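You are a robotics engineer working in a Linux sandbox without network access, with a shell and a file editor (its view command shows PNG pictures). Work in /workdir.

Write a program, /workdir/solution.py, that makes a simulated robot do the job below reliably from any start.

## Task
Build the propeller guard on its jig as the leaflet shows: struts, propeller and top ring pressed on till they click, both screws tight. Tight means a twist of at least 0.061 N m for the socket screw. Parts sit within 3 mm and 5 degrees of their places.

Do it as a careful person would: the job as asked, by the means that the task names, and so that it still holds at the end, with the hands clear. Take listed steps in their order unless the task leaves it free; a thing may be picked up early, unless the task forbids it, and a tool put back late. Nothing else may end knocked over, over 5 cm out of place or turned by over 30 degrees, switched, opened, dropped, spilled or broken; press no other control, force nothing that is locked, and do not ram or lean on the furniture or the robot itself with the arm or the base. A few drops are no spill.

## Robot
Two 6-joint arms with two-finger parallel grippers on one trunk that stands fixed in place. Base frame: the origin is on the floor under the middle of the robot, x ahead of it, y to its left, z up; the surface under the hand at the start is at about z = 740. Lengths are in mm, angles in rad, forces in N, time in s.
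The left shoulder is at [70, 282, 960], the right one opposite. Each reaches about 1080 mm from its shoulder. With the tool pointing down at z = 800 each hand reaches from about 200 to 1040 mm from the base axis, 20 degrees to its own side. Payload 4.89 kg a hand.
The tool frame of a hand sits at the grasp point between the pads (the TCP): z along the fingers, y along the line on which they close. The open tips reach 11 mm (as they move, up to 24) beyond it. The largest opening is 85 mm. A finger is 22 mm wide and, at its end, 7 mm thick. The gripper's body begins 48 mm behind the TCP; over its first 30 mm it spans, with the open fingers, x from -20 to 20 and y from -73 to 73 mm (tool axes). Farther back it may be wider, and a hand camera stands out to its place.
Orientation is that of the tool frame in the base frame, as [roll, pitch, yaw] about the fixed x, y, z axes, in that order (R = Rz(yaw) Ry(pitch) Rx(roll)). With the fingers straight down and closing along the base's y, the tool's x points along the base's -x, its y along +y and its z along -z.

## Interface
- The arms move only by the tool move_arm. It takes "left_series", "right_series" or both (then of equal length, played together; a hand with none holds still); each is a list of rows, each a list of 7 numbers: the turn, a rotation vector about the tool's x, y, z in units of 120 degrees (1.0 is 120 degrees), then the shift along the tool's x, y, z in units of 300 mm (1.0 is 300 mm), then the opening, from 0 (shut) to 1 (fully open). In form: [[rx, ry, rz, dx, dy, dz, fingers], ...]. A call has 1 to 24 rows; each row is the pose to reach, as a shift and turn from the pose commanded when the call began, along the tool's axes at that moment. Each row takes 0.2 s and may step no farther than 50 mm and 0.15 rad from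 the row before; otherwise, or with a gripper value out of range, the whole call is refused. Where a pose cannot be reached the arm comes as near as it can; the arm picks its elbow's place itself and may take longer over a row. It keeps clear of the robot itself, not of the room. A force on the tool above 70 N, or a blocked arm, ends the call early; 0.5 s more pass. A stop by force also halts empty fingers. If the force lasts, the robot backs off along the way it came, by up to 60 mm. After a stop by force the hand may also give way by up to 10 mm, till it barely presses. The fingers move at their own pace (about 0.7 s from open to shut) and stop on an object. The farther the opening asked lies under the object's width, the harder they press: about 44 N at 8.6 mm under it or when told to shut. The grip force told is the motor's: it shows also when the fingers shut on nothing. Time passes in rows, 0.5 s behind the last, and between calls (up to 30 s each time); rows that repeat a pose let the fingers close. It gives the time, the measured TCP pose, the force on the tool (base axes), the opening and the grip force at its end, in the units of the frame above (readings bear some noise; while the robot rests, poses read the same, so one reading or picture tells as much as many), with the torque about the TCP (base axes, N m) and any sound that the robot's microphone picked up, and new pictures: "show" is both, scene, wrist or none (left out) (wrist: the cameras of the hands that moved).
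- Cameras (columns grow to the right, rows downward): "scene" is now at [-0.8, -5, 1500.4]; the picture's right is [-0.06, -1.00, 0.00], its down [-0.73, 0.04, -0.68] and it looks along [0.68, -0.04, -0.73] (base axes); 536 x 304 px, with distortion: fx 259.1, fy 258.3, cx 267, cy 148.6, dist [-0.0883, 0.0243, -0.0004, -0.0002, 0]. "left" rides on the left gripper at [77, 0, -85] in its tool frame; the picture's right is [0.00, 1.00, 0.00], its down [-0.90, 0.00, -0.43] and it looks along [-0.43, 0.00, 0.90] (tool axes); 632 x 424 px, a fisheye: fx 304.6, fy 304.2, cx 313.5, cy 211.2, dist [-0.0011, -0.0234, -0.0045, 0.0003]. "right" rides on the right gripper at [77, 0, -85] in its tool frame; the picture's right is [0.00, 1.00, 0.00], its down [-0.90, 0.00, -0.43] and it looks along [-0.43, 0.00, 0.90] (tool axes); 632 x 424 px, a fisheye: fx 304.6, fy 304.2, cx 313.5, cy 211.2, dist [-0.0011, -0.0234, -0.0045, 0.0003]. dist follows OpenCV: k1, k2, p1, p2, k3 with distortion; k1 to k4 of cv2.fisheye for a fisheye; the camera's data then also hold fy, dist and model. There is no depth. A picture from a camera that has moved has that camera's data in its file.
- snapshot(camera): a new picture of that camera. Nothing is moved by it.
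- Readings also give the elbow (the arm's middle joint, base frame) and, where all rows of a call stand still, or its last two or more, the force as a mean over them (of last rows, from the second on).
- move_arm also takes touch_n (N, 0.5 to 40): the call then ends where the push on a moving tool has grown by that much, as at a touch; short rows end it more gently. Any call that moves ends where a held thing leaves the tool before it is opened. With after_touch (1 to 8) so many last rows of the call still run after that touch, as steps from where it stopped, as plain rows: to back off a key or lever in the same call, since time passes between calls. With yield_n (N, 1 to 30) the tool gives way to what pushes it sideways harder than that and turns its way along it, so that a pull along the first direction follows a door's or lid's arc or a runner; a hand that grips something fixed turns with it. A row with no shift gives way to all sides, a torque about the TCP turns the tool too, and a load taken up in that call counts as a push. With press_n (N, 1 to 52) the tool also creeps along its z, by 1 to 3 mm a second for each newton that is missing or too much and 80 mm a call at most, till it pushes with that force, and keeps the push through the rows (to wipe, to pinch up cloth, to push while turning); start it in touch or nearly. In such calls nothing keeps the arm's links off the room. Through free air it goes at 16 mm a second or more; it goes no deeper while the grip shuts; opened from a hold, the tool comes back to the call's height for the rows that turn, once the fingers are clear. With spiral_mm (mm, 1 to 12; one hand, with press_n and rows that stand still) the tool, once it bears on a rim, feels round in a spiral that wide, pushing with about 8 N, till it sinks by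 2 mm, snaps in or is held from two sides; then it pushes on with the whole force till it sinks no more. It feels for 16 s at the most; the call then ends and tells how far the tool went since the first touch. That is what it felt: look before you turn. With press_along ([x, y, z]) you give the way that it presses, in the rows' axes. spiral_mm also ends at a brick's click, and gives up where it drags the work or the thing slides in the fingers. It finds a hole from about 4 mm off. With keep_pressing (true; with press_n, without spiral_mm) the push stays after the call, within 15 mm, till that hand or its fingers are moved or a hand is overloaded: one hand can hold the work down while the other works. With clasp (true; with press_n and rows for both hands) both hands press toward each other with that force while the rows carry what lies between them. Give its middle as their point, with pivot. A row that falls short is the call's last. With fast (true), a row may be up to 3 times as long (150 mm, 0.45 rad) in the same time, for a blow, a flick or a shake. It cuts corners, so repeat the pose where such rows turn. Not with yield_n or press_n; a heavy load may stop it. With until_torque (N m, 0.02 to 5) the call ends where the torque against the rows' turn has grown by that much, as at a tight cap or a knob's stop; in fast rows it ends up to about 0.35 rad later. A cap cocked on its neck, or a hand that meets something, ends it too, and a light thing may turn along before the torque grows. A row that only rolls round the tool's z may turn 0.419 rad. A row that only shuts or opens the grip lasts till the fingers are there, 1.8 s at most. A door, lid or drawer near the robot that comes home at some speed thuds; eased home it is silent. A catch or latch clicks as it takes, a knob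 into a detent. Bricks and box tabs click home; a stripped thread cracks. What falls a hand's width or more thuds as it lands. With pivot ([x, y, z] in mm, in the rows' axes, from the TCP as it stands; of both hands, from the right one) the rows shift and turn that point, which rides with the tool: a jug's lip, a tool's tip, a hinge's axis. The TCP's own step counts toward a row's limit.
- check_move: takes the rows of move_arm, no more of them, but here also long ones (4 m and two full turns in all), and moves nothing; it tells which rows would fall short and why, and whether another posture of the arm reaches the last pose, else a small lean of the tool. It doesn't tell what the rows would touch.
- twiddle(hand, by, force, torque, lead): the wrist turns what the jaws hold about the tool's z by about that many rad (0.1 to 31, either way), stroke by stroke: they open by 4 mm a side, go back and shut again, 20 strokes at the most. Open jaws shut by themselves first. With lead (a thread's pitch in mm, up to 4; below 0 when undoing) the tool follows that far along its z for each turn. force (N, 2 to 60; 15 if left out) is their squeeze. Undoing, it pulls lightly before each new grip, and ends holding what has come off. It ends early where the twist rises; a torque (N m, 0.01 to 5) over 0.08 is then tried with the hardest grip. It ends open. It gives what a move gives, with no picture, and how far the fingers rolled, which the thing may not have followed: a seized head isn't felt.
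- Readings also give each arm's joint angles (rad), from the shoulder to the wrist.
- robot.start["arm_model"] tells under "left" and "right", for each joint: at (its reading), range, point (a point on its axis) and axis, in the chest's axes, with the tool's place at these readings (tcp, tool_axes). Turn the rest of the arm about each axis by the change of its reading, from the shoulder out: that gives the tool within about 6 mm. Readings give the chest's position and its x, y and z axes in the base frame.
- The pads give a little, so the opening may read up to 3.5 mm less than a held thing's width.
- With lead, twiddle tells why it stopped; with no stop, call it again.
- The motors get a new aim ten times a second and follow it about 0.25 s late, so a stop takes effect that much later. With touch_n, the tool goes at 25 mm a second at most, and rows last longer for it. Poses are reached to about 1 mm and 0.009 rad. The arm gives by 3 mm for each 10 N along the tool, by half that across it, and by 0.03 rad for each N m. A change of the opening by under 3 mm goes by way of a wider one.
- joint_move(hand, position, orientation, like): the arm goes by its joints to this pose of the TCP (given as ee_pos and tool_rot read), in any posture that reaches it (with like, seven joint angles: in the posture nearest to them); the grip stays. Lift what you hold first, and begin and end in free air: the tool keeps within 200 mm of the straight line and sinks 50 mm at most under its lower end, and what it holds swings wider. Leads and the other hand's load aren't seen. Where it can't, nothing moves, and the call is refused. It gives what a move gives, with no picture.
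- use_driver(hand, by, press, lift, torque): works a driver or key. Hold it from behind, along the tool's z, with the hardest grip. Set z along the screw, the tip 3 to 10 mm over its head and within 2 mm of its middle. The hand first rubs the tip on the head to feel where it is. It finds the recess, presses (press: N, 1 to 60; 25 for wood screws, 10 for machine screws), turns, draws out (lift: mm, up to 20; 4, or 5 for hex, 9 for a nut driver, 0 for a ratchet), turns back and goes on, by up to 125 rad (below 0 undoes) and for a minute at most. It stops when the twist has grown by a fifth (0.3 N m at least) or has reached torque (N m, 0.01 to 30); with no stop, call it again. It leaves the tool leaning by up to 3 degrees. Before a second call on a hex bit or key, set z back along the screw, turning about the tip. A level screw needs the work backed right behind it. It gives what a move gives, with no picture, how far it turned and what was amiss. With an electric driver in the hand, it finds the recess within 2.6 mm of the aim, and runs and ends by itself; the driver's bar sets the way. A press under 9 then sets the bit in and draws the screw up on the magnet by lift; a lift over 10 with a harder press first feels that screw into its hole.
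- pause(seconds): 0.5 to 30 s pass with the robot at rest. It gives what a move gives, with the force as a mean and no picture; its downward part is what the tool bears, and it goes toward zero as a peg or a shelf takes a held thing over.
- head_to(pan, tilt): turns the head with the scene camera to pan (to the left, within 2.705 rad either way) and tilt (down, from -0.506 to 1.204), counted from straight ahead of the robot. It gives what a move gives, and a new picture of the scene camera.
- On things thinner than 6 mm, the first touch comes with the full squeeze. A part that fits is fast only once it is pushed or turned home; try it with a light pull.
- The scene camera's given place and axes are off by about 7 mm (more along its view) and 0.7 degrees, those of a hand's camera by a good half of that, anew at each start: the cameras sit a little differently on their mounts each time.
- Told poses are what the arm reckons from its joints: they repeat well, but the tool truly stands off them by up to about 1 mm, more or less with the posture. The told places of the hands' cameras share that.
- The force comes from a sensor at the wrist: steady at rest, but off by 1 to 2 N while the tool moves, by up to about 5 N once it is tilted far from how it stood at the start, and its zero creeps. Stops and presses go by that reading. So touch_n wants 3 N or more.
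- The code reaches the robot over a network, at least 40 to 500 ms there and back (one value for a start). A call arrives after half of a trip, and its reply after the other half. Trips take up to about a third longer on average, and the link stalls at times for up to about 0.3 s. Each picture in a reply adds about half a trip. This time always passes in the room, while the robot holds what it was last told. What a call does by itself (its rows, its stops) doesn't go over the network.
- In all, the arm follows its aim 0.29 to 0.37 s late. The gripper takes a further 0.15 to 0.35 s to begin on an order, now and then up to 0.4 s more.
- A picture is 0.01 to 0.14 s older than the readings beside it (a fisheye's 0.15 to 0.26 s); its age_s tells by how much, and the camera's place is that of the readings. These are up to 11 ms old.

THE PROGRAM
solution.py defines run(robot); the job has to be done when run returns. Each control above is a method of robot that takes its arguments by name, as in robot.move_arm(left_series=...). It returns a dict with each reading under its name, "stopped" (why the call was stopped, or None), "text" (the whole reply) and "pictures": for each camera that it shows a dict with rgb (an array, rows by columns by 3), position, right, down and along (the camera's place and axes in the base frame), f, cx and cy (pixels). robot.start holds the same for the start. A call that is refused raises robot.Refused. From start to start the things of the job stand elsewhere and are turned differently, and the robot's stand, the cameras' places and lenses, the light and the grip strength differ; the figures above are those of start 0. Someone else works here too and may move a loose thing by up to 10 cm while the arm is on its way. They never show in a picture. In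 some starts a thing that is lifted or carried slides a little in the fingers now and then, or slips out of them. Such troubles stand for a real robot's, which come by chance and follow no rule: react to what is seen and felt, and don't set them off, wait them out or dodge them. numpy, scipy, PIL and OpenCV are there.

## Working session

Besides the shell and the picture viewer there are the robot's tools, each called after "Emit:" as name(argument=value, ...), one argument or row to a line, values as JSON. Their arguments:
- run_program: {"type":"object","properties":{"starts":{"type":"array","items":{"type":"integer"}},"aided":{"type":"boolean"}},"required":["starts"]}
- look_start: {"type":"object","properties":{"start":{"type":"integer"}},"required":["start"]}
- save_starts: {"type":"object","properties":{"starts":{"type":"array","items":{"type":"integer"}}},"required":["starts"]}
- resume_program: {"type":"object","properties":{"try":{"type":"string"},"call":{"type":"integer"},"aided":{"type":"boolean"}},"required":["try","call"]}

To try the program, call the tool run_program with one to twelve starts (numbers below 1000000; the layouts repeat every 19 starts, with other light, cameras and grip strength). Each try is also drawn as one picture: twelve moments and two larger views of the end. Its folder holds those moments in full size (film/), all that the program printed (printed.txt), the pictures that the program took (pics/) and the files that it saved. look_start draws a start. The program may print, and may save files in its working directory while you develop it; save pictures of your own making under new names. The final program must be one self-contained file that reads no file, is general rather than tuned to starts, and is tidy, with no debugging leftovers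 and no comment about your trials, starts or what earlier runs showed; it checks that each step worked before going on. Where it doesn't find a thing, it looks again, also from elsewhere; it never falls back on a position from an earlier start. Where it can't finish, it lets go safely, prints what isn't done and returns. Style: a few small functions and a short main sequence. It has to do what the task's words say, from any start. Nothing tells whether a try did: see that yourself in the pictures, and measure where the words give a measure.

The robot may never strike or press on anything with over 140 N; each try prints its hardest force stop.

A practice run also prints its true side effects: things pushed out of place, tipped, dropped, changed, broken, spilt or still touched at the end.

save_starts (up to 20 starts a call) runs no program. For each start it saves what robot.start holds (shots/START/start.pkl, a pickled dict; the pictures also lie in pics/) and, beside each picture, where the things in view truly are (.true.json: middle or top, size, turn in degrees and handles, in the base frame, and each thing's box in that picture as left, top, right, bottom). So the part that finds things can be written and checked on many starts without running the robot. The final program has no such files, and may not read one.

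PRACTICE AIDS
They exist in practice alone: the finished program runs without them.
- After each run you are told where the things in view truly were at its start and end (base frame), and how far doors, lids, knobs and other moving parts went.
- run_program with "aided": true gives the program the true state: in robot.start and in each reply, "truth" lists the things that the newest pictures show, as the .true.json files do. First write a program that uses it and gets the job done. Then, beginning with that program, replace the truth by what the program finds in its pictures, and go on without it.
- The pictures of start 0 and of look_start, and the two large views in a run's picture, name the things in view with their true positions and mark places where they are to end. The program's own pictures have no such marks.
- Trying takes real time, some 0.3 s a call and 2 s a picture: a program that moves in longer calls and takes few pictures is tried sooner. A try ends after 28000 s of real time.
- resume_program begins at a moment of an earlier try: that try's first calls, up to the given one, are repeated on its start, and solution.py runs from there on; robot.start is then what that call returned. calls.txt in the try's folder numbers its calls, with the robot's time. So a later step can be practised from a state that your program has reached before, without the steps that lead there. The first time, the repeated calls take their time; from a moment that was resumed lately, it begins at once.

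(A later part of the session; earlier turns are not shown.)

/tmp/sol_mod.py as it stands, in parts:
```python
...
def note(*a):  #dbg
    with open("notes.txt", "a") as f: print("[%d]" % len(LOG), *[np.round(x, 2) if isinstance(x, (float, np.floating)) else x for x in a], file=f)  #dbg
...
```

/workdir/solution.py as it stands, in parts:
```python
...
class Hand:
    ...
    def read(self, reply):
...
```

```bash
cd /workdir; sed -n 679,1156p solution.py
```

```text
# ---------------------------------------------------------------- arms

class Hand:
    """One arm with its gripper and camera. `aim` is the pose last commanded, `pose` the one measured."""

    def __init__(self, robot, name):
        self.robot, self.name, self.side = robot, name, 1 if name == "left" else -1
        self.shoulder = np.array([60.0, 420.0 * self.side, 960.0])
        self.opening, self.sounds, self.parked, self.hold = 85.0, "", False, None
        self.read(robot.start)
        self.aim, self.tare = self.pose, self.force
        self.mount = inv(self.pose) @ camera_pose(robot.start["pictures"][name])

    def read(self, reply):
        self.reply = reply
        self.pose = shift(*reply[self.name + "_ee_pos"])
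        self.pose[:3, :3] = Rotation.from_euler("xyz", reply[self.name + "_tool_rot"]).as_matrix()
        self.force = np.array(reply[self.name + "_wrist_force"])
        self.torque = reply[self.name + "_wrist_torque"][2]
        self.width = reply[self.name + "_gripper_width"]
        self.sounds += "".join(line for line in reply.get("text", "").splitlines() if line.startswith("heard"))

    def posture(self, pose):
        """Heading of the arm, stretch from shoulder to wrist, and twist of the last joint at this pose."""
        wrist = apply(pose, (0, 0, -242)) - self.shoulder
        heading = np.arctan2(wrist[1], wrist[0]) + self.side * np.arcsin(134 / max(norm(wrist[:2]), 135))
        across = np.array([-np.sin(heading), np.cos(heading), 0])
        link = np.cross(across, pose[:3, 2])
        link /= norm(link)
        joint = wrist + 100 * link
        return heading, norm(joint - across * (joint @ across)), np.arctan2(-link @ pose[:3, 1], link @ pose[:3, 0])

    def reaches(self, pose):
        _, stretch, twist = self.posture(pose)
        return 280 < stretch < 806 and abs(twist) < 2.85

    def within_reach(self, pose):
        """The pose, drawn toward the shoulder as far as needed."""
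        back = (self.shoulder - pose[:3, 3]) * (1, 1, 0)
        while self.posture(pose)[1] > 795:
            pose = shift(*back * 5 / norm(back)) @ pose
        return pose

    def upright(self, place, twist=0.0):
        """The pose at this place with the fingers straight down and the last joint at this twist."""
        place = self.within_reach(shift(*place) @ DOWN)
        return place @ spin(twist - self.posture(place)[2])

    def poking(self, point):
        """The pose with the shut fingertips on this point, leaning no more than the reach calls for."""
        across = np.cross(point - self.shoulder, (0, 0, 1))
        facing = shift(*-self.upright(point)[:3, 3]) @ self.upright(point) @ shift(z=-fingertip(0))
        poses = [frame(point, across * lean / norm(across)) @ facing for lean in np.arange(0, 0.6, 0.05)]
        return next((pose for pose in poses if self.reaches(raised(pose, LOW))), poses[-1])

    def coordinates(self, pose):
        """Place, lean and yaw of a pose; the yaw is counted within the range of the last joint."""
        axis = np.cross((0, 0, -1), pose[:3, 2])
        lean = axis * np.arccos(np.clip(-pose[2, 2], -1, 1)) / max(norm(axis), 1e-9)
        heading, _, twist = self.posture(pose)
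        yaw = turn_of(frame(turn=-lean) @ pose @ DOWN)[2]
        return np.r_[pose[:3, 3], lean[:2], yaw + 2 * np.pi * round((heading - twist - yaw) / (2 * np.pi))]

    def path(self, goal, step):
        start, end = self.coordinates(self.aim), self.coordinates(goal)
        way = end - start
        count = int(max(norm(way[:3]) / step, (norm(way[3:5]) + abs(way[5])) / 0.14)) + 1
        return [frame(c[:3], (c[3], c[4], 0)) @ spin(c[5]) @ DOWN for c in np.linspace(start, end, count + 1)[1:]]

    def play(self, poses, show=None, **options):
        """Runs through the poses. True if the touch, push or twist asked for ended the move."""
        self.parked = False
        while poses:
            batch, poses = poses[:22], poses[22:]
            steps = [inv(self.aim) @ pose for pose in batch]
            rows = [[*turn_of(s) * 1.5 / np.pi, *s[:3, 3] / 300, min(self.opening / 85, 1.0)] for s in steps]
            if show and not poses:
                options["show"] = show
            self.read(self.robot.move_arm(**{self.name + "_series": rows}, **options))
            self.aim, stopped = batch[-1], self.reply["stopped"]
            if stopped:
                self.aim = self.pose
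                if options.keys() - {"show"} and "left the tool" not in stopped:
                    return True
                raise Trouble(stopped)
            if "press_n" not in options and norm((self.pose - self.aim)[:3, 3]) > 20:
                self.aim = shift(z=-GIVE * self.load()) @ self.pose
                raise Trouble("the arm falls short")
        return False

    def go(self, goal, step=45.0, hold=0, **options):
        return self.play(self.path(goal, step) + [goal] * hold, **options)

    def travel(self, goal, height=LOW):
        """Straight up, across at this height or more, and on to a point at LOW or more over the goal."""
        if self.aim[2, 3] < LOW - 1:
            self.go(raised(self.aim, LOW), step=25)
        for pose in (raised(self.aim, height), raised(goal, height)):
            if pose[2, 3] > LOW + 1 and not np.allclose(pose, self.aim, atol=1):
                self.go(self.within_reach(pose))
        self.go(raised(goal, LOW))

    def descend(self, goal):
        if self.go(goal, step=5, touch_n=7):
            raise Trouble("something is in the way")

    def press(self, force, way=(0, 0, 0), **options):
        """Pushes straight down with this force, and meanwhile slides this way."""
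        poses = [shift(*place) @ self.aim for place in np.linspace((0, 0, 0), way, 22 if any(way) else 8)]
        self.play(poses, press_n=force, press_along=list(-self.aim[2, :3]), **options)
        self.aim = shift(z=-GIVE * self.load()) @ self.pose

    def load(self):
        """Upward force on the tool, beyond what it read when last at rest in free air."""
        return self.force[2] - self.tare[2]

    def unload(self):
        if self.load() > 2:
            self.go(shift(z=GIVE * (self.load() - 1)) @ self.aim)

    def grips(self, grasp):
        return self.opening == 0 and -4.5 < self.width - grasp.width < 2.5 + 0.1 * grasp.width

    def fingers(self, opening):
        self.opening = opening
        self.play([self.aim] * 5)

    def settle(self, goal, **options):
        """Moves through free air, comes to rest and trims the dead reckoning by the measured pose."""
        self.go(goal, hold=6, **options)
        self.tare, error = self.force, inv(self.aim) @ self.pose
        gain = 1.0 if norm(error[:3, 3]) > 1.5 or norm(turn_of(error)) > 0.015 else 0.3
        self.aim = self.aim @ frame(gain * error[:3, 3], gain * turn_of(error))

    def look(self, goal=None):
        """A picture from this pose in free air, or from where the tool stands."""
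        if goal is None:
            self.play([self.aim] * 3, show="wrist")
        else:
            self.settle(goal, show="wrist")
        return View(self.reply["pictures"][self.name], self)

    def park(self):
        if not self.parked:
            self.travel(self.upright((470, 570 * self.side, 1050)), HIGH)
            self.parked = True


# ---------------------------------------------------------------- the bench and what lies on it

@dataclass(eq=False)
class Item:
    part: Part
    pose: np.ndarray
    lost: bool = False
    tries: int = 0

    def middle(self):
        return apply(self.pose, self.part.middle)

    def pieces(self):
        return self.part.at(self.pose)

    def rests(self, ways, slack=0.1):
        """Whether it stands or lies on the table in one of these ways."""
        tilt, height = tilt_of(self.pose), self.pose[2, 3] - TABLE
        return any(abs(tilt - tilt_of(way)) + abs(height - way[2, 3]) / 50 < slack for way in ways)


def find_jig(robot):
    """Rough pose of the lower ring, from the head camera."""
    for pan in (0.0, 0.3, -0.3):
        view = View(robot.head_to(pan=pan, tilt=0.82)["pictures"]["scene"])
        score, poses = next(Area([view], (400, -450), (1000, 450), 4).search(LOWER_RING))
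        if score > 0.4:
            return poses[0]
    raise Trouble("the jig is nowhere to be seen")


def calibrate(hand, rough):
    """Looks at the lower ring from all sides, to find both the ring and the true mount of the hand's camera."""
    hand.travel(hand.upright((*rough[:2, 3], HIGH), -2.7))
    stands = ((-2.6, 190, 0), (-1.3, 200, 45), (0, 160, -45), (1.3, 170, 45), (2.6, 200, -45))
    views = [hand.look(hand.within_reach(hand.upright((*rough[:2, 3], TABLE + height), twist) @ shift(y=aside)))
             for twist, height, aside in stands]
    ring = next(Area(views, rough[:2, 3] - 200, rough[:2, 3] + 200, 4).search(LOWER_RING))[1][0]

    def poses(x):
        return ring @ shift(*x[:2]) @ spin(x[2]), [view.tool @ hand.mount @ frame(x[3:6], x[6:]) for view in views]

    x, shares = fit_edges(LOWER_RING, views, poses, np.repeat((10, 0.1, 8, 0.01), (2, 1, 3, 3)), (14, 10, 7, 5, 3, 2))
    if np.median(shares) < 0.7:
        raise Trouble("the lower ring does not show clearly")
    ring, cameras = poses(x)
    for view, camera in zip(views, cameras):
        view.pose = camera
    hand.mount = hand.mount @ frame(x[3:6], x[6:])
    return ring, views


def variants(part, pose, views):
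    """The poses that a hint may stand for, each with the doubt in its lean and a bonus for being likely."""
    if Item(part, pose).rests(part.rests, 1e-6):
        return [(pose, part.wobble, 0)]
    pose = swing_key(pose, views) if part is KEY else pose
    poses = [pose, pose @ frame(2 * part.middle, (np.pi, 0, 0))][:1 + (part in (STRUT, SCREW))]
    levels = [level for level in (0, 8) if abs(part.span(pose)[0] - level) < 12]
    nudged = [shift(*nudge) @ pose for nudge in 3 * np.r_[np.eye(3), -np.eye(3)] if part in (TUBE, CLAMP, PROPELLER)]
    return ([(pose, 0.15, 0) for pose in poses + nudged]
            + [(part.laid(pose, level), 0.01, 0.1) for pose in poses for level in levels])


def sunk(part, pose, jig):
    """Whether the part would stick in the table or in the jig's wood."""
    corners = apply(inv(jig) @ pose, part.corners)
    floor = np.where(norm(corners[:, :2], axis=1) < 110, -4, TABLE - jig[2, 3] - 1.2 - 0.01 * part.radius)
    return (corners[:, 2] < floor).any()


def likeness(part, pose, colour, share):
    """How sure a find is, by its colours and by the share of its outline that fits."""
    if part is PROPELLER or part is CLAMP and tilt_of(pose) > 2:  # too many other things are as pale
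        return share ** 3
    return max(colour, share * (part is TUBE)) ** 2 * share


def identify(area, part, count, hints, built):
    """The likeliest of the hinted places of such parts in the area, each with how sure it is."""
    found, least = [], 0.12 if part is PROPELLER else 0.25
    for score, pose in ((score, pose) for score, poses in hints if score > least for pose in poses):
        middle, fits = apply(pose, [part.middle]), []
        roof = [piece for item in built for piece in item.pieces() if piece[:, 2].min() > middle[0, 2] + 10]
        views = sorted((view for view in area.views if view.index(view.project(middle))[2][0]),
                       key=lambda view: norm(view.pose[:3, 3] - middle))[:4]
        for (start, wobble, bonus), reaches in product(variants(part, pose, views) if views else (),
                                                       [FINE, WIDE][:1 + (score > 0.6)]):
            pose, share = refine(part, start, views, (3, 3, 30 * wobble, wobble, wobble, 0.1), reaches, others=roof)
            fits += [(share + bonus, share, pose)] * (not sunk(part, pose, built[0].pose))
        if fits:
            _, share, pose = max(fits, key=lambda fit: fit[0])
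            pose = rolled_level(pose) if part.turns > 20 and tilt_of(pose) > 0.5 else pose
            pose = cradle_outward(pose, area.views) if part is MIDDLE_RING else pose
            pose = right_side_up(pose, views) if part is PROPELLER and abs(pose[2, 2]) > 0.7 else pose
            found.append((likeness(part, pose, score, share), Item(part, pose)))
    found.sort(key=lambda pair: -pair[0])
    return [(sureness, item) for k, (sureness, item) in enumerate(found)
            if all(norm(item.middle() - better.middle()) > 20 for _, better in found[:k])][:count]


def shows(item, views):
    """Whether the views show the item in its place. A screw's head also has to hide the dark hole in the clamp."""
    if item.part is SCREW:
        pose, share = refine(SCREW_HEAD, item.pose, views, (1, 1, 0.3, 0.01, 0.01, 0.01))
        hole, plate = (apply(item.pose, circle(radius, 13, 12)) for radius in (1.2, 6.3))
        share += 0.3 * min(max(view.brightness(hole) / view.brightness(plate) for view in views), 1) - 0.22
    else:
        fits = [refine(item.part, item.pose, views, (2, 2, 2, 0.03, 0.03, 0.05), reaches) for reaches in (FINE, WIDE)]
        pose, share = fits[int(fits[1][1] > fits[0][1] + 0.1)]
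    return share > 0.3 and norm(apply(pose, item.part.middle) - item.middle()) < (6 if item.part is KEY else 2.8)


def disc(radius):
    return cv2.getStructuringElement(cv2.MORPH_ELLIPSE, (2 * round(radius / CELL) + 1,) * 2)


class Bench:
    """Knows the jig, the parts on it (`built`), the parts about it (`loose`) and how high all else stands."""

    def __init__(self, robot):
        self.robot, self.hands = robot, [Hand(robot, "left"), Hand(robot, "right")]
        self.loose, self.built, self.last_grasp = [], [], None

    def use(self, hand):
        for other in self.hands:
            if other is not hand:
                other.park()

    def handiest(self, item):
        """The hand that is best placed to look at the item."""
        hand = min(self.hands, key=lambda hand: norm(hand.shoulder - item.middle()) + 150 * hand.parked)
        self.use(hand)
        return hand

    def in_guard(self, item):
        return norm((item.middle() - self.jig[:3, 3])[:2]) < 145

    def last_is_loose(self):
        """Whether the part that was built in last can simply be lifted off again; a screw catches in its thread."""
        return self.built[-1].part in (MIDDLE_RING, TUBE, CLAMP)

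    def build_in(self, hold):
        self.built.append(Item(hold.part, hold.target))
        if sum(item.part is hold.part for item in self.built) == KIT[hold.part]:
            self.loose = [item for item in self.loose if item.part is not hold.part]

    def get_bearings(self):
        self.use(None)
        self.jig, views = find_jig(self.robot), []
        for hand in self.hands:
            self.use(hand)
            self.jig, seen = calibrate(hand, self.jig)
            views += seen + self.sweep(hand, 0)
        self.loose, self.built = [], [Item(LOWER_RING, self.jig)]
        area = self.area(views)
        self.map_heights(area)
        self.take_stock(area)
        key = next((item for item in self.loose if item.part is KEY), None)
        if key is None:
            raise Trouble("the key is nowhere to be seen")
        self.holder = shift(*key.pose[:2, 3], TABLE + 5) @ spin(turn_of(key.pose)[2])

    def sweep(self, hand, aside):
        """Pictures of the hand's own half of the table."""
        self.use(hand)
        spots = ((30, 130), (-150, 110), (-260, 220), (-260, 370), (-130, 460), (30, 430), (0, 280), (150, 220))
        places = self.jig[:2, 3] + np.add(spots, aside) * (1, hand.side)
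        poses = [hand.within_reach(shift(*place, HIGH) @ DOWN) for place in places]
        hand.travel(poses[0])
        return [hand.look(pose) for pose in poses]

    def area(self, views):
        return Area(views, self.jig[:2, 3] - (290, 620), self.jig[:2, 3] + (340, 620), CELL)

    def items(self, without):
        return [item for item in self.loose + self.built if item is not without and not item.lost]

    def known(self, without):
        """The colour and the shape of the jig's wood and of each item."""
        wood_screws = [apply(self.jig, rod(3, -1, 1, x, y)) for x, y, _ in apply(spin(-np.pi / 4), circle(60, 0, 3))]
        return [(WARM, [apply(self.jig, rod(117, -8, 0))]), (METAL, wood_screws),
                *((item.part.marks[0][0], item.pieces()) for item in self.items(without))]

    def search_table(self, part, aside):
        """Looks over the whole table for the parts of this kind that are not built in yet."""
        self.loose = [item for item in self.loose if item.part is not part]
        area = self.area([view.without(self.known(None)) for hand in self.hands for view in self.sweep(hand, aside)])
        missing = KIT[part] - sum(item.part is part for item in self.built)
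        hints = [*area.search(part, 2 * missing + 3, part.rests),
                 *area.search(part, 2 * missing + 3, part.fallen, self.within(area, self.skyline(None)) > 2)]
        found = identify(area, part, missing + 1, hints, self.built)
        self.loose += [item for sureness, item in found if sureness > 0.05]
        self.loose.append(Item(part, self.jig, lost=True))

    def map_heights(self, area):
        """Heights of all that stands on the table. Wide things, like the leaflet, are taken to lean back."""
        self.grid, self.heights = area.grid, np.full(area.grid.shape[:2], 300, np.float32)
        self.carve(area.views)
        self.table = np.zeros(self.heights.shape, np.uint8)
        cv2.fillConvexPoly(self.table, cv2.convexHull(cv2.findNonZero(np.uint8(self.heights == 0))), 1)
        self.table = cv2.erode(self.table, disc(30))
        self.heights *= self.table
        solid, ahead = self.heights > 0, self.grid[..., 0]
        depth = ahead - np.maximum.accumulate(np.where(solid, 0, ahead), 0)
        wide = cv2.dilate(cv2.erode(np.uint8(solid), disc(20)), disc(40)) > 0
        self.heights[wide] = np.minimum(self.heights, 5 + 2 * depth)[wide]
        self.heights[self.radii() < 120] = self.jig[2, 3] - TABLE

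    def take_stock(self, area):
        """Finds the loose parts and takes them out of the map of heights."""
        for part, count in KIT.items():
            taken = (cv2.dilate(self.relief(self.loose), disc(8)) > 0) & (count > 1)
            found = identify(area, part, count + 2, area.search(part, 2 * count + 3), self.built)
            self.loose += [item for sureness, item in found
                           if sureness > 0.08 and not taken[tuple(self.cells(item.middle()[None])[0])]][:count]
        for item in self.loose:
            self.clear_under(item)

    def clear_under(self, item):
        low, high = item.part.span(item.pose)
        under = (cv2.dilate(self.relief([item]), disc(3 + 0.12 * high)) > 0) & (self.radii() > 120)
        self.heights[under] = np.minimum(self.heights[under], low if low > 3 else 0)

    def carve(self, views):
        """Lowers each cell's height to the level at which some view sees the bare table through it."""
        spots, heights = self.grid.reshape(-1, 2), self.heights.reshape(-1)
        for view, level in product(views, np.r_[0:30:2, 30:120:10, 120:300:30]):
            cells = np.flatnonzero(heights > level)
            row, column, seen = view.index(view.project(np.c_[spots[cells], np.full(len(cells), TABLE + level)]))
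            heights[cells[seen & (view.colours[row, column, GREEN] > 0.9)]] = level

    def radii(self):
        """How far each cell lies from the middle of the jig."""
        return norm(self.grid - self.jig[:2, 3], axis=2)

    def cells(self, points):
        cells = np.rint((points[:, :2] - self.grid[0, 0]) / CELL)
        return np.clip(cells, 0, np.array(self.heights.shape) - 1).astype(np.int32)

    def relief(self, items):
        """Heights of these items over the table, cell by cell."""
        heights = np.zeros_like(self.heights)
        for piece in sorted((piece for item in items for piece in item.pieces()), key=lambda piece: piece[:, 2].max()):
            cv2.fillConvexPoly(heights, cv2.convexHull(self.cells(piece)[:, ::-1].copy()), piece[:, 2].max() - TABLE)
        return heights

    def skyline(self, without):
        return np.maximum(self.heights, self.relief(self.items(without)))

    def way_out(self, item):
        """The level move that draws the item from under the parts that are built in over it."""
        roof, away = self.relief(self.built[7:]), (item.middle() - self.jig[:3, 3]) * (1, 1, 0)
        for distance in range(0, 90, 15):
            way = away * distance / max(norm(away), 1)
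            heights = self.relief([Item(item.part, shift(*way) @ item.pose)])
            if not ((heights > 0) & (roof > heights + 20)).any():
                return way
        return np.zeros(3)

    def inspect(self, hand, item):
        """Takes a close look at the item. If it does not show, or if it fell, looks from more sides and round about."""
        self.use(hand)
        part, spot, views, hand.opening = item.part, item.middle()[:2], [], 85.0
        plain = not item.lost and item.rests(part.rests + part.fallen, 0.3 if part is PROPELLER else 0.1)
        height = LOW + 0.4 * part.radius * (not plain)
        for twists, reach in (((-0.9, 0.9), 20), ((2.4, -2.4), 130)):
            poses = [hand.upright((*spot, height + reach / 5), twist) for twist in twists]
            hand.travel(poses[0], height)
            views += [hand.look(pose) for pose in poses]
            found = (plain or reach > 20) and self.spot(item, views, reach)
            if found:
                item.pose, item.lost = found.pose, False
                self.loose = [other for other in self.loose if other is item or other.part is not part or KIT[part] > 1]
                self.carve(views)
                if item.rests(part.rests):
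                    self.clear_under(item)
                return True
        self.loose = [other for other in self.loose if other is not item]
        return False

    def spot(self, item, views, reach):
        """What these views show of the item within this reach of where it is believed to be."""
        part, spot, known = item.part, item.middle()[:2], self.known(item)
        others, half = [other for other in self.items(item) if other.part is part], reach + part.radius
        area = Area([view.without(known) for view in views], spot - half, spot + half, CELL)
        fallen = reach == 20 and item.rests(part.fallen)
        hints = list(area.search(part, 3, part.fallen if fallen else part.rests))
        hints += area.search(part, 2, part.fallen) if part is SCREW and not fallen else []
        least = 0.22 if reach == 20 else 0.45 if part is SCREW else 0.3
        if reach > 20:
            fixtures = self.within(area, cv2.dilate(self.heights * (self.radii() > 120), disc(2)))
            for looks in [part, OVERTURNED_CLAMP][:1 + (part is CLAMP)]:
                hints += area.rummage(looks, 4, fixtures, self.within(area, self.skyline(item)))
            if part is PROPELLER:
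                taken = (fixtures > 2) | (self.within(area, self.table) == 0)
                hints += [*area.search(part, 3, part.fallen, taken), *area.search(PROPELLER_ON_EDGE, 3, taken=taken)]
        for sureness, found in identify(area, part, 3, hints, self.built):
            if (sureness > least and norm(found.middle()[:2] - spot) < 1.2 * reach
                    and all(norm(other.middle() - found.middle()) > 12 for other in others)):
                return found

    def within(self, area, heights):
        return heights[tuple(self.cells(area.grid.reshape(-1, 2)).T)].reshape(area.grid.shape[:2])

    def correction(self, view, clutter=()):
        """The move that takes the jig from where it is believed to be to where this view shows it."""
        anchor = self.built[0 if len(self.built) < 8 else 7]
        others = [piece for item in self.built if item is not anchor for piece in item.pieces()] + list(clutter)
        pose, share = refine(anchor.part, anchor.pose, [view], (0.5, 0.5, 0.1, 0.001, 0.001, 0.005), others=others)
        return pose @ inv(anchor.pose) if share > 0.4 else np.eye(4)

    def sits(self, hand, item):
        """Whether the item is seen to be where it was put; in doubt, it looks from two more sides."""
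        hand.opening = 85.0
        for twists in (sorted((-0.9, 0.9), key=lambda twist: abs(twist - hand.posture(hand.aim)[2])), (0, 1.8)):
            poses = [hand.upright((*item.middle()[:2], LOW), twist) for twist in twists]
            hand.travel(poses[0])
            if shows(item, [hand.look(pose) for pose in poses]):
                return True
        return False

    def check(self, hold):
        """Makes sure that the item which was just let go sits on its target."""
        if not self.sits(hold.hand, Item(hold.part, hold.target)):
            self.loose.append(Item(hold.part, hold.target, lost=True))
            raise Trouble(f"the {hold.part.name} does not sit right")


# ---------------------------------------------------------------- choosing a grasp
```

```bash
cd /workdir; sed -n 1156,1284p solution.py; sed -n 1571,1666p solution.py
```

```text
# ---------------------------------------------------------------- choosing a grasp

@cache
def hand_points(grasp):
    """Points that fill the gripper, its camera and the wrist, in the tool frame."""
    boxes = hand_boxes(grasp.width, grasp.opening) + [
        box(60, 98, -22, 22, -122, -78), box(-55, -20, -25, 25, -127, -80), box(20, 60, -22, 22, -122, -90),
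        box(-30, 30, -37, 37, -160, -90), box(-40, 40, -40, 40, -290, -160)]
    lattices = [[np.linspace(a, b, int((b - a) / pitch) + 2) for a, b in zip(corners.min(0), corners.max(0))]
                for corners in boxes for pitch in [4 if corners[:, 2].max() > -10 else 9]]
    return np.concatenate([np.stack(np.meshgrid(*axes), 3).reshape(-1, 3) for axes in lattices])


@dataclass
class Plan:
    """The item, counted as turned by `turn` about its axis, is taken with the tool at `pick` and goes to `target`."""
    cost: float
    hand: Hand
    grasp: Grasp
    turn: float
    pick: np.ndarray
    target: np.ndarray = None


class Planner:
    """Weighs the ways to move an item by the room that they leave and by the strain on the arm."""

    def __init__(self, bench, item, coming=()):
        self.bench, self.item, self.skyline = bench, item, np.maximum(bench.skyline(item), bench.relief(coming))
        solid = np.float32(self.skyline > 0)
        self.margins = [(cost, TABLE + 1 + cv2.dilate(self.skyline + solid * margin / 3, disc(margin)))
                        for cost, margin in ((0, 10), (1, 6), (2.5, 4), (5, 2))]

    def cost(self, hand, grasp, tool, most_lean=0.95):
        lean = tilt_of(tool @ DOWN)
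        if lean > most_lean or not (hand.reaches(tool) and hand.reaches(raised(tool, LOW))):
            return np.inf
        points, (_, stretch, twist) = apply(tool, hand_points(grasp)), hand.posture(raised(tool, LOW))
        cells = tuple(self.bench.cells(points).T)
        room = next((cost for cost, heights in self.margins if (points[:, 2] > heights[cells]).all()), np.inf)
        return room + 3 * lean + max(stretch - 770, 0) / 15 + 0.05 * twist ** 2

    def ways(self, hand, grasp, pose):
        """The possible ways to hold the part at this pose, as (cost, turn about its axis, twist of the wrist)."""
        turns = np.arange(self.item.part.turns) * 2 * np.pi / self.item.part.turns
        tools = [pose @ spin(turn) @ grasp.tool for turn in turns]
        costs = [self.cost(hand, grasp, tool) for tool in tools]
        return [(cost, turn, hand.posture(tool)[2]) for cost, turn, tool in zip(costs, turns, tools) if cost < np.inf]

    def direct(self, target, pose=None):
        """The best plan that brings the item straight to the target, from its own pose or this one, if there is any."""
        plans, pose = [], self.item.pose if pose is None else pose
        for hand, grasp in product(self.bench.hands, self.item.part.grasps):
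            picks = self.ways(hand, grasp, pose) if grasp.exact else []
            places = self.ways(hand, grasp, shift(z=self.item.part.drop - 1) @ target) if picks else []
            if places:
                cost, start, end = min((a + b + 0.15 * abs(first - last), start, end)
                                       for (a, start, first), (b, end, last) in product(picks, places))
                plans.append(Plan(cost + grasp.cost + hand.parked, hand, grasp, start, pose @ spin(start) @ grasp.tool,
                                  target @ spin(end)))
        return min(plans, key=lambda plan: plan.cost, default=None)

    def free_spots(self, side):
        """Spots on the table, well apart, in the order of how roomy and how handy they are."""
        bench, jig = self.bench, self.bench.jig[:2, 3]
        free = (self.skyline == 0) & (bench.table > 0) & (bench.radii() > 160)
        room = cv2.distanceTransform(np.pad(np.uint8(free), 1), cv2.DIST_L2, 5)[1:-1, 1:-1].ravel() * CELL
        spots, wanted = bench.grid.reshape(-1, 2), max(self.item.part.radius + 20, 55)
        costs = norm(spots - jig - (-60, 200 * side), axis=1) + 10 * np.maximum(wanted - room, 0)
        for _ in range(14):
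            spot = spots[costs.argmin()]
            costs[norm(spots - spot, axis=1) < 70] = np.inf
            yield spot

    def resting_place(self, hold, target):
        """A level pose for the held item on a free spot of the table, turned so that it can go on to the target."""
        hand, part, choices, height = hold.hand, self.item.part, [], 3
        rests = [rest @ spin(2 * np.pi * k / part.turns) for rest in part.rests[:1] + part.fallen
                 for k in range(part.turns) if part.span(shift(z=TABLE) @ rest)[0] < 2]
        level = min(rests, key=lambda rest: tilt_of(rest @ hold.grasp.tool @ DOWN) + 0.2 * tilt_of(rest))
        level = level @ hold.grasp.tool @ hold.inside
        if part is PROPELLER and tilt_of(level) > 0.8 or part is CLAMP and hold.grasp.lean > 90:
            roll, height = ((1.3, 0, 0), 55) if part is PROPELLER else ((0, 0.85, 0), 8)  # let go on edge, it tips over
            level = min((DOWN @ hold.inside @ frame(turn=np.multiply(roll, sign)) for sign in (1, -1)), key=tilt_of)
        level = shift(*-apply(level, part.middle)[:2], -part.span(level)[0]) @ level
        for rank, spot in enumerate(self.free_spots(hand.side)):
            for place in (shift(*spot) @ spin(yaw) @ level for yaw in np.arange(8) * np.pi / 4):
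                over = shift(z=height) @ place
                cost = self.cost(hand, hold.grasp, over @ inv(hold.inside), 0.95 + height / 100)
                if cost < np.inf:
                    direct = target is not None and self.direct(target, place)
                    onward = direct or self.aside(place)
                    choices.append((cost + rank / 2 + (onward.cost if onward else 99) + 15 * (direct is None), over))
            if any(cost < 10 + rank for cost, _ in choices):
                break
        if not choices:
            raise Trouble(f"there is no free place for the {part.name}")
        return min(choices, key=lambda choice: choice[0])[1]

    def aside(self, pose=None):
        """The best plan that merely moves the item to a free place, where it can be taken anew."""
        part, pose = self.item.part, self.item.pose if pose is None else pose
        grasps = part.grasps
        if part is PROPELLER:  # its round hub can be taken from straight above however it lies
            grasps = [grasp for grasp in grasps if tilt_of(pose) < 0.8 or not grasp.exact and abs(grasp.turn) < 45]
            pose = shift(*apply(pose, part.middle)) @ spin(np.arctan2(pose[1, 0], pose[0, 0])) @ shift(*-part.middle)
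        plans = []
        for grasp, hand in product(sorted(grasps, key=lambda grasp: grasp.cost), self.bench.hands):
            if all(plan.cost > grasp.cost for plan in plans):
                plans += [Plan(cost + grasp.cost + hand.parked, hand, grasp, turn, pose @ spin(turn) @ grasp.tool)
                          for cost, turn, _ in self.ways(hand, grasp, pose)]
        return min(plans, key=lambda plan: plan.cost, default=None)

    def rake(self):
        """The best plan that rolls the lying item away from what hems it in, under the shut fingertips."""
        crowding, plans = gaussian_filter(np.minimum(self.skyline, 60), 12) + 0.01, []
        floor, yaw = max(self.item.part.span(self.item.pose)[0], 0), np.arctan2(*self.item.pose[1::-1, 2])
        for piece, side, hand, grasp, flip in product(self.item.pieces(), (1, -1), self.bench.hands, RAKES, (0, np.pi)):
            heading = shift(*piece.mean(0)[:2], piece[:, 2].max()) @ spin(yaw + side * np.pi / 2)
            track = tuple(self.bench.cells(apply(heading, spokes(range(0, 24, 4), (0,), 0))).T)
            start, end = (heading @ shift(x) @ grasp.tool @ spin(flip) for x in (0, 2 * (10 - grasp.aside)))
            cost = sum(self.cost(hand, grasp, shift(z=2) @ tool) for tool in (start, end))
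            cost += 30 * crowding[track][-1] / crowding[track][0]
            if cost < np.inf and self.skyline[track][2:].max() < floor + 2:
                plans.append(Plan(cost + grasp.cost, hand, grasp, 0, start, end))
        return min(plans, key=lambda plan: plan.cost, default=None)


# ---------------------------------------------------------------- taking and placing
# ---------------------------------------------------------------- the key and the top ring

def hold_key(bench):
    hold = next((hand.hold for hand in bench.hands if hand.hold), None)
    if hold is None:
        hold = fetch(bench, KEY, bench.holder)
        hold.gauge()
    return hold


def return_key(bench):
    hold = hold_key(bench)
    hold.seat()
    bench.check(hold)
    bench.loose.append(Item(KEY, hold.target))


def draw_out(hand, idle):
    """Takes the twist off the key and lifts it out of the screw's head, with a wiggle so that it does not stick."""
    start = hand.aim @ spin(-0.1)
    for miss in MISSES[1:6] / 2:
        wiggle = [shift(*miss[:2], 1.5 * k) @ start @ spin(0.05 * (-1) ** k) for k in range(8)]
        hand.play([start] + wiggle + [shift(z=12) @ start] * 3)
        if hand.load() > -1.8:
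            return
        hand.go(start, step=3)
        start = start @ spin(np.clip(idle - hand.torque, -0.08, 0.08))
    hand.hold = None
    raise Hopeless("the key sticks in the screw")


def turn_key(hold, key, start, end, **options):
    """Turns the key about its shaft under a light push. The angles count from the pose `key`."""
    key = shift(z=(hold.hand.aim @ hold.inside - key)[2, 3]) @ key
    angles = np.r_[np.linspace(start, end, int((end - start) / 0.14) + 2)[1:], end, end]
    return hold.hand.play([key @ spin(-angle) @ inv(hold.inside) for angle in angles], press_n=4, **options)


def stroke(hold, head):
    """Sets the key on the head and turns it by five sixths. Gives whether it sank in and the lasting twist it met."""
    hand = hold.hand
    key = head @ spin(hand.posture(head @ inv(hold.inside))[2] + STROKE / 2)
    if norm((hand.aim @ hold.inside - head)[:2, 3]) > 10:
        hold.carry(key)
    hold.hover = 10
    key = hold.aim(key) @ hold.inside
    hand.settle(shift(z=hold.hover) @ key @ inv(hold.inside))
    idle, angle, twist = hand.torque, 0.0, 0.0
    on_head = hand.go(shift(z=-9) @ key @ inv(hold.inside), step=2, hold=2, touch_n=3)
    touch = -hold.gap(head)
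    while on_head and twist < TIGHT and angle < STROKE and turn_key(hold, key, angle, STROKE, until_torque=0.1):
        angle = hand.posture(hand.aim)[2] + STROKE / 2 + 0.12
        turn_key(hold, key, angle - 0.12, angle)
        twist = hand.torque - idle
    hand.aim[2, 3] = hand.pose[2, 3] - GIVE * hand.load()
    depth = -hold.gap(head)
    draw_out(hand, idle)
    return touch < 6.5 and depth > min(touch + 1.5, 5), twist


def tighten(bench, place):
    """Turns one screw till it is tight. Where the key does not sink into the head, it tries beside that spot."""
    head, offsets, misses = bench.jig @ place @ shift(z=21), np.r_[MISSES[1:6], MISSES[1:]], 0
    for _ in range(26):
        hold = hold_key(bench)
        if hold.grasp.lean or hold.slid() > 9:
            return_key(bench)
            continue
        sank, twist = stroke(hold, shift(*offsets[misses % len(offsets)]) @ head)
        if twist > TIGHT:
            return
        misses += not sank
        if not sank and misses % 5 == 0:
            hold.gauge()
    raise Trouble("a screw does not get tight")


def press_top_ring(bench):
    """Presses the caps down with shut fingers, crosswise, till the ring clicks."""
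    hand = min(bench.hands, key=lambda hand: hand.parked)
    for force, hole in product((20, 28, 36), HOLES[[0, 3, 1, 4, 2, 5]]):
        if "snap" in hand.sounds:
            return
        hand.opening = 0.0
        tool = hand.poking(apply(bench.built[-1].pose, (*hole, 13)))
        hand.travel(tool)
        hand.settle(shift(z=12) @ tool)
        hand.go(shift(z=-4) @ tool, step=3, touch_n=4)
        hand.press(force)
        hand.travel(hand.aim)
    raise Trouble("the top ring does not click")




# ---------------------------------------------------------------- the job
```

```bash
cd /workdir/dev && cat build.py; python - <<'E'
import re
s=open('/workdir/solution.py').read()
print([s[:m.start()].count('\n') for m in re.finditer(r'\n{4,}',s)])
E
python -m pyflakes ../solution.py 2>&1 | head
```

```text
import glob,sys
def source(final=False, skip=()):
    s=''.join(open(f).read() for f in sorted(glob.glob('/workdir/src/*.py')) if not any(k in f for k in skip))
    if final: s=''.join(l for l in s.splitlines(True) if not l.rstrip().endswith('#dbg')).rstrip()+'\n'
    return s
if __name__=='__main__':
    s=source('final' in sys.argv)
    if 'final' not in sys.argv: s+=open('/workdir/dev/states.py').read()
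    if 'drop' in sys.argv:
        s+='\nDROP_SPEC = %s\n'%sys.argv[sys.argv.index('drop')+1]+open('/workdir/dev/harness.py').read()
    if 'drops' in sys.argv:
        s+='\nDROP_SPEC = %s\n'%sys.argv[sys.argv.index('drops')+1]+open('/workdir/dev/harness2.py').read()
    open('/workdir/solution.py','w').write(s)
[1660]
python3.13: No module named pyflakes
```

```bash
cd /workdir/dev && sed -i "s#^import glob,sys#import glob,sys,re#; s#^    return s\$#    return re.sub(r'\\\\n{4,}','\\\\n\\\\n\\\\n',s) if final else s#" build.py && python build.py final && cd .. && awk 'length>120' solution.py; grep -c "dbg\|note(" solution.py; python - <<'E'
import ast,re,solution
s=open('solution.py').read(); t=ast.parse(s)
names=[n.name for n in ast.walk(t) if isinstance(n,(ast.FunctionDef,ast.ClassDef))]+[x.id for n in t.body if isinstance(n,ast.Assign) for tg in n.targets for x in ast.walk(tg) if isinstance(x,ast.Name)]+[a.asname or a.name for n in t.body if isinstance(n,(ast.Import,ast.ImportFrom)) for a in n.names]
print('unused',[n for n in names if len(re.findall(r'\b'+n+r'\b',s))<2]); print('open(' in s, len(s.splitlines()))
E
cp solution.py dev/final_e.py; diff dev/final_d.py solution.py
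```

```text
0
unused ['run']
False 1688
1403c1403
<         for miss in MISSES if self.part is TOP_RING else MISSES[:6]:
---
>         for miss in MISSES if self.part in (KEY, TOP_RING) else MISSES[:6]:
1662,1663d1661
< 
< 
```

Emit:
run_program(
  starts=[1089,1090,1091,1092,1093,1094],
)

```text
start 1089: the program ran to its end; ended at 1704 s after 656 calls; force stops 0; side effects: none; picture: runs/059_start1089/film.png
truly, at the start (base frame, mm): spoked middle ring middle [722.0, 311.0, 751.0], turned 176.0 degrees; carbon arm tube middle [487.0, -30.0, 760.0], turned -90.0 degrees; motor clamp middle [478.0, -236.0, 761.0], turned -176.0 degrees; guard strut middle [493.0, 358.0, 802.0], turned -90.0 degrees; guard strut middle [493.0, 312.0, 802.0], turned -90.0 degrees; guard strut middle [493.0, 267.0, 802.0], turned -90.0 degrees; guard strut middle [493.0, 222.0, 802.0], turned -90.0 degrees; guard strut middle [493.0, 177.0, 802.0], turned -90.0 degrees; guard strut middle [493.0, 132.0, 802.0], turned -90.0 degrees; socket screw middle [641.0, 127.0, 750.0], turned -25.0 degrees; socket screw middle [691.0, -209.0, 750.0], turned 133.0 degrees; white propeller middle [692.0, -369.0, 748.0], turned -127.0 degrees; top guard ring middle [640.0, -367.0, 747.0], turned -93.0 degrees; red hex key middle [785.0, -222.0, 797.0], turned -90.0 degrees; lower guard ring middle [663.0, -50.0, 754.0], turned -90.0 degrees
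truly, at the end (base frame, mm): spoked middle ring middle [663.0, -50.0, 802.0], turned -90.0 degrees; carbon arm tube middle [663.0, -116.0, 805.0], turned -90.0 degrees; motor clamp middle [663.0, -49.0, 827.0], turned -90.0 degrees; guard strut middle [613.0, 38.0, 807.0], turned -124.0 degrees; guard strut middle [714.0, 38.0, 807.0], turned -115.0 degrees; guard strut middle [562.0, -50.0, 807.0], turned -115.0 degrees; guard strut middle [764.0, -50.0, 807.0], turned -126.0 degrees; guard strut middle [613.0, -137.0, 807.0], turned -152.0 degrees; guard strut middle [714.0, -137.0, 807.0], turned -124.0 degrees; socket screw middle [634.0, -50.0, 812.0], turned -66.0 degrees; socket screw middle [692.0, -50.0, 812.0], turned 131.0 degrees; white propeller middle [663.0, -49.0, 848.0], turned -90.0 degrees; top guard ring middle [663.0, -50.0, 859.0], turned -30.0 degrees
Trying again: stopped in row 5 (left hand): the held thing left the tool; the commanded pose is now the measured one
Trying again: the top ring is not where it was

start 1090: the program ran to its end; ended at 1565 s after 492 calls; force stops 0; side effects: none; picture: runs/059_start1090/film.png
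truly, at the start (base frame, mm): spoked middle ring middle [643.0, 155.0, 751.0], turned -97.0 degrees; carbon arm tube middle [451.0, 74.0, 750.0], turned 87.0 degrees; motor clamp middle [503.0, -319.0, 761.0], turned -17.0 degrees; guard strut middle [493.0, 308.0, 802.0], turned -90.0 degrees; guard strut middle [493.0, 262.0, 802.0], turned -90.0 degrees; guard strut middle [493.0, 217.0, 802.0], turned -90.0 degrees; guard strut middle [493.0, 172.0, 802.0], turned -90.0 degrees; guard strut middle [493.0, 127.0, 802.0], turned -90.0 degrees; guard strut middle [493.0, 82.0, 802.0], turned -90.0 degrees; socket screw middle [835.0, 4.0, 750.0], turned 102.0 degrees; socket screw middle [731.0, -277.0, 750.0], turned 18.0 degrees; white propeller middle [606.0, -383.0, 751.0], turned 109.0 degrees; top guard ring middle [676.0, -438.0, 747.0], turned -85.0 degrees; red hex key middle [785.0, -272.0, 797.0], turned -90.0 degrees; lower guard ring middle [663.0, -100.0, 754.0], turned -90.0 degrees; leaflet middle [977.0, -57.0, 873.0], turned -85.0 degrees
truly, at the end (base frame, mm): spoked middle ring middle [664.0, -100.0, 802.0], turned -90.0 degrees; carbon arm tube middle [664.0, -166.0, 805.0], turned -90.0 degrees; motor clamp middle [664.0, -100.0, 827.0], turned 90.0 degrees; guard strut middle [613.0, -12.0, 807.0], turned -109.0 degrees; guard strut middle [714.0, -12.0, 807.0], turned -115.0 degrees; guard strut middle [562.0, -100.0, 807.0], turned -120.0 degrees; guard strut middle [764.0, -100.0, 807.0], turned -114.0 degrees; guard strut middle [613.0, -187.0, 807.0], turned -116.0 degrees; guard strut middle [714.0, -187.0, 807.0], turned -125.0 degrees; socket screw middle [635.0, -100.0, 812.0], turned 58.0 degrees; socket screw middle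 [693.0, -100.0, 812.0], turned 12.0 degrees; white propeller middle [664.0, -100.0, 848.0], turned 90.0 degrees; top guard ring middle [663.0, -100.0, 859.0], turned -30.0 degrees

start 1091: the program ran to its end; ended at 1499 s after 554 calls; force stops 0; side effects: none; picture: runs/059_start1091/film.png
truly, at the start (base frame, mm): spoked middle ring middle [785.0, 368.0, 751.0], turned 104.0 degrees; carbon arm tube middle [662.0, -171.0, 750.0], turned -176.0 degrees; motor clamp middle [549.0, -265.0, 761.0], turned -8.0 degrees; guard strut middle [593.0, 408.0, 802.0], turned -90.0 degrees; guard strut middle [593.0, 362.0, 802.0], turned -90.0 degrees; guard strut middle [593.0, 317.0, 802.0], turned -90.0 degrees; guard strut middle [593.0, 272.0, 802.0], turned -90.0 degrees; guard strut middle [593.0, 227.0, 802.0], turned -90.0 degrees; guard strut middle [593.0, 182.0, 802.0], turned -90.0 degrees; socket screw middle [771.0, -157.0, 750.0], turned -108.0 degrees; white propeller middle [804.0, -335.0, 749.0], turned -41.0 degrees; top guard ring middle [723.0, -313.0, 747.0], turned -90.0 degrees; lower guard ring middle [763.0, 0.0, 754.0], turned -90.0 degrees; red hex key middle [885.0, -172.0, 797.0], turned -90.0 degrees
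truly, at the end (base frame, mm): spoked middle ring middle [762.0, 0.0, 802.0], turned -90.0 degrees; carbon arm tube middle [763.0, -67.0, 805.0], turned -90.0 degrees; motor clamp middle [762.0, 0.0, 827.0], turned 90.0 degrees; guard strut middle [712.0, 87.0, 807.0], turned -123.0 degrees; guard strut middle [813.0, 87.0, 807.0], turned -123.0 degrees; guard strut middle [662.0, 0.0, 807.0], turned -114.0 degrees; guard strut middle [864.0, 0.0, 807.0], turned -109.0 degrees; guard strut middle [712.0, -88.0, 807.0], turned -114.0 degrees; guard strut middle [813.0, -88.0, 807.0], turned -124.0 degrees; socket screw middle [733.0, 0.0, 812.0], turned 133.0 degrees; socket screw middle [791.0, 0.0, 812.0], turned -118.0 degrees; white propeller middle [762.0, 0.0, 848.0], turned -90.0 degrees; top guard ring middle [763.0, 0.0, 859.0], turned -90.0 degrees

start 1092: the program ran to its end; ended at 1169 s after 379 calls; force stops 0; side effects: none; picture: runs/059_start1092/film.png
truly, at the start (base frame, mm): spoked middle ring middle [673.0, 339.0, 751.0], turned -8.0 degrees; carbon arm tube middle [487.0, 20.0, 760.0], turned -90.0 degrees; motor clamp middle [480.0, -144.0, 761.0], turned 154.0 degrees; guard strut middle [493.0, 408.0, 802.0], turned -90.0 degrees; guard strut middle [493.0, 362.0, 802.0], turned -90.0 degrees; guard strut middle [493.0, 317.0, 802.0], turned -90.0 degrees; guard strut middle [493.0, 272.0, 802.0], turned -90.0 degrees; guard strut middle [493.0, 227.0, 802.0], turned -90.0 degrees; guard strut middle [493.0, 182.0, 802.0], turned -90.0 degrees; socket screw middle [633.0, 182.0, 750.0], turned -70.0 degrees; socket screw middle [638.0, -166.0, 750.0], turned 64.0 degrees; white propeller middle [614.0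, -378.0, 749.0], turned 22.0 degrees; top guard ring middle [669.0, -346.0, 747.0], turned -94.0 degrees; lower guard ring middle [663.0, 0.0, 754.0], turned -90.0 degrees; red hex key middle [785.0, -172.0, 797.0], turned -90.0 degrees; leaflet middle [923.0, -46.0, 873.0], turned -87.0 degrees
truly, at the end (base frame, mm): spoked middle ring middle [673.0, 339.0, 751.0], turned -8.0 degrees; carbon arm tube middle [487.0, 20.0, 760.0], turned -90.0 degrees; motor clamp middle [480.0, -144.0, 761.0], turned 154.0 degrees; guard strut middle [562.0, 0.0, 807.0], turned -130.0 degrees; guard strut middle [764.0, 0.0, 807.0], turned -128.0 degrees; guard strut middle [612.0, -87.0, 807.0], turned -126.0 degrees; guard strut middle [492.0, 219.0, 762.0], turned 172.0 degrees; guard strut middle [713.0, 88.0, 807.0], turned -47.0 degrees; guard strut middle [713.0, -87.0, 807.0], turned -105.0 degrees; socket screw middle [633.0, 182.0, 750.0], turned -70.0 degrees; socket screw middle [638.0, -166.0, 750.0], turned 64.0 degrees; white propeller middle [614.0, -378.0, 749.0], turned 22.0 degrees; top guard ring middle [669.0, -346.0, 747.0], turned -94.0 degrees
Trying again: stopped in row 2 (right hand): the held thing left the tool; the commanded pose is now the measured one
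Trying again: stopped in row 1 (right hand): the held thing left the tool; the commanded pose is now the measured one
Giving up, as no strut can be found and taken. Not done: fit the strut, fit the middle ring, fit the tube, fit the motor clamp, fit the screw, fit the screw, tighten the screw, tighten the screw, put the key back, fit the propeller, fit the top ring, press the top ring on

start 1093: the program ran to its end; ended at 1545 s after 508 calls; force stops 0; side effects: none; picture: runs/059_start1093/film.png
truly, at the start (base frame, mm): spoked middle ring middle [650.0, 270.0, 751.0], turned -89.0 degrees; carbon arm tube middle [437.0, -30.0, 760.0], turned -90.0 degrees; motor clamp middle [441.0, -231.0, 761.0], turned 24.0 degrees; guard strut middle [443.0, 358.0, 802.0], turned -90.0 degrees; guard strut middle [443.0, 312.0, 802.0], turned -90.0 degrees; guard strut middle [443.0, 267.0, 802.0], turned -90.0 degrees; guard strut middle [443.0, 222.0, 802.0], turned -90.0 degrees; guard strut middle [443.0, 177.0, 802.0], turned -90.0 degrees; guard strut middle [443.0, 132.0, 802.0], turned -90.0 degrees; socket screw middle [516.0, 157.0, 750.0], turned -13.0 degrees; socket screw middle [654.0, 112.0, 750.0], turned 6.0 degrees; white propeller middle [566.0, -407.0, 749.0], turned 63.0 degrees; top guard ring middle [634.0, -404.0, 747.0], turned -109.0 degrees; red hex key middle [735.0, -222.0, 797.0], turned -90.0 degrees; lower guard ring middle [613.0, -50.0, 754.0], turned -90.0 degrees; leaflet middle [888.0, -48.0, 873.0], turned -90.0 degrees
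truly, at the end (base frame, mm): spoked middle ring middle [613.0, -50.0, 802.0], turned -90.0 degrees; carbon arm tube middle [613.0, -116.0, 805.0], turned -90.0 degrees; motor clamp middle [613.0, -51.0, 827.0], turned 90.0 degrees; guard strut middle [562.0, 37.0, 807.0], turned -126.0 degrees; guard strut middle [663.0, 38.0, 807.0], turned -135.0 degrees; guard strut middle [512.0, -50.0, 807.0], turned -116.0 degrees; guard strut middle [714.0, -50.0, 807.0], turned -118.0 degrees; guard strut middle [563.0, -138.0, 807.0], turned -120.0 degrees; guard strut middle [664.0, -137.0, 807.0], turned -89.0 degrees; socket screw middle [642.0, -50.0, 815.0], turned -71.0 degrees; socket screw middle [703.0, -66.0, 752.0], turned 138.0 degrees; white propeller middle [566.0, -407.0, 749.0], turned 63.0 degrees; top guard ring middle [634.0, -404.0, 747.0], turned -109.0 degrees
Trying again: stopped in row 8 (right hand): the held thing left the tool; the commanded pose is now the measured one
Trying again: stopped in row 2 (right hand): the held thing left the tool; the commanded pose is now the measured one
Trying again: the screw has slipped out
Giving up, as no screw can be found and taken. Not done: fit the screw, tighten the screw, tighten the screw, put the key back, fit the propeller, fit the top ring, press the top ring on

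start 1094: the program ran to its end; ended at 2254 s after 787 calls; force stops 0; side effects: none; picture: runs/059_start1094/film.png
truly, at the start (base frame, mm): spoked middle ring middle [677.0, 207.0, 751.0], turned -104.0 degrees; carbon arm tube middle [454.0, -68.0, 750.0], turned 77.0 degrees; motor clamp middle [493.0, -228.0, 761.0], turned 58.0 degrees; guard strut middle [493.0, 308.0, 802.0], turned -90.0 degrees; guard strut middle [493.0, 262.0, 802.0], turned -90.0 degrees; guard strut middle [493.0, 217.0, 802.0], turned -90.0 degrees; guard strut middle [493.0, 172.0, 802.0], turned -90.0 degrees; guard strut middle [493.0, 127.0, 802.0], turned -90.0 degrees; guard strut middle [493.0, 82.0, 802.0], turned -90.0 degrees; white propeller middle [578.0, -528.0, 748.0], turned 115.0 degrees; top guard ring middle [682.0, -455.0, 747.0], turned -97.0 degrees; lower guard ring middle [663.0, -100.0, 754.0], turned -90.0 degrees; red hex key middle [785.0, -272.0, 797.0], turned -90.0 degrees
truly, at the end (base frame, mm): spoked middle ring middle [663.0, -99.0, 802.0], turned -90.0 degrees; carbon arm tube middle [663.0, -164.0, 805.0], turned -90.0 degrees; motor clamp middle [663.0, -100.0, 827.0], turned 90.0 degrees; guard strut middle [612.0, -12.0, 807.0], turned -112.0 degrees; guard strut middle [713.0, -12.0, 807.0], turned -115.0 degrees; guard strut middle [562.0, -100.0, 807.0], turned -111.0 degrees; guard strut middle [764.0, -100.0, 807.0], turned -127.0 degrees; guard strut middle [612.0, -187.0, 807.0], turned -126.0 degrees; guard strut middle [713.0, -187.0, 807.0], turned -134.0 degrees; socket screw middle [692.0, -99.0, 812.0], turned -1.0 degrees; socket screw middle [634.0, -99.0, 812.0], turned 7.0 degrees;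 white propeller middle [663.0, -100.0, 848.0], turned -90.0 degrees; top guard ring middle [663.0, -100.0, 859.0], turned -90.0 degrees
Trying again: stopped in row 5 (right hand): the held thing left the tool; the commanded pose is now the measured one
Trying again: stopped in row 1 (right hand): the held thing left the tool; the commanded pose is now the measured one
```

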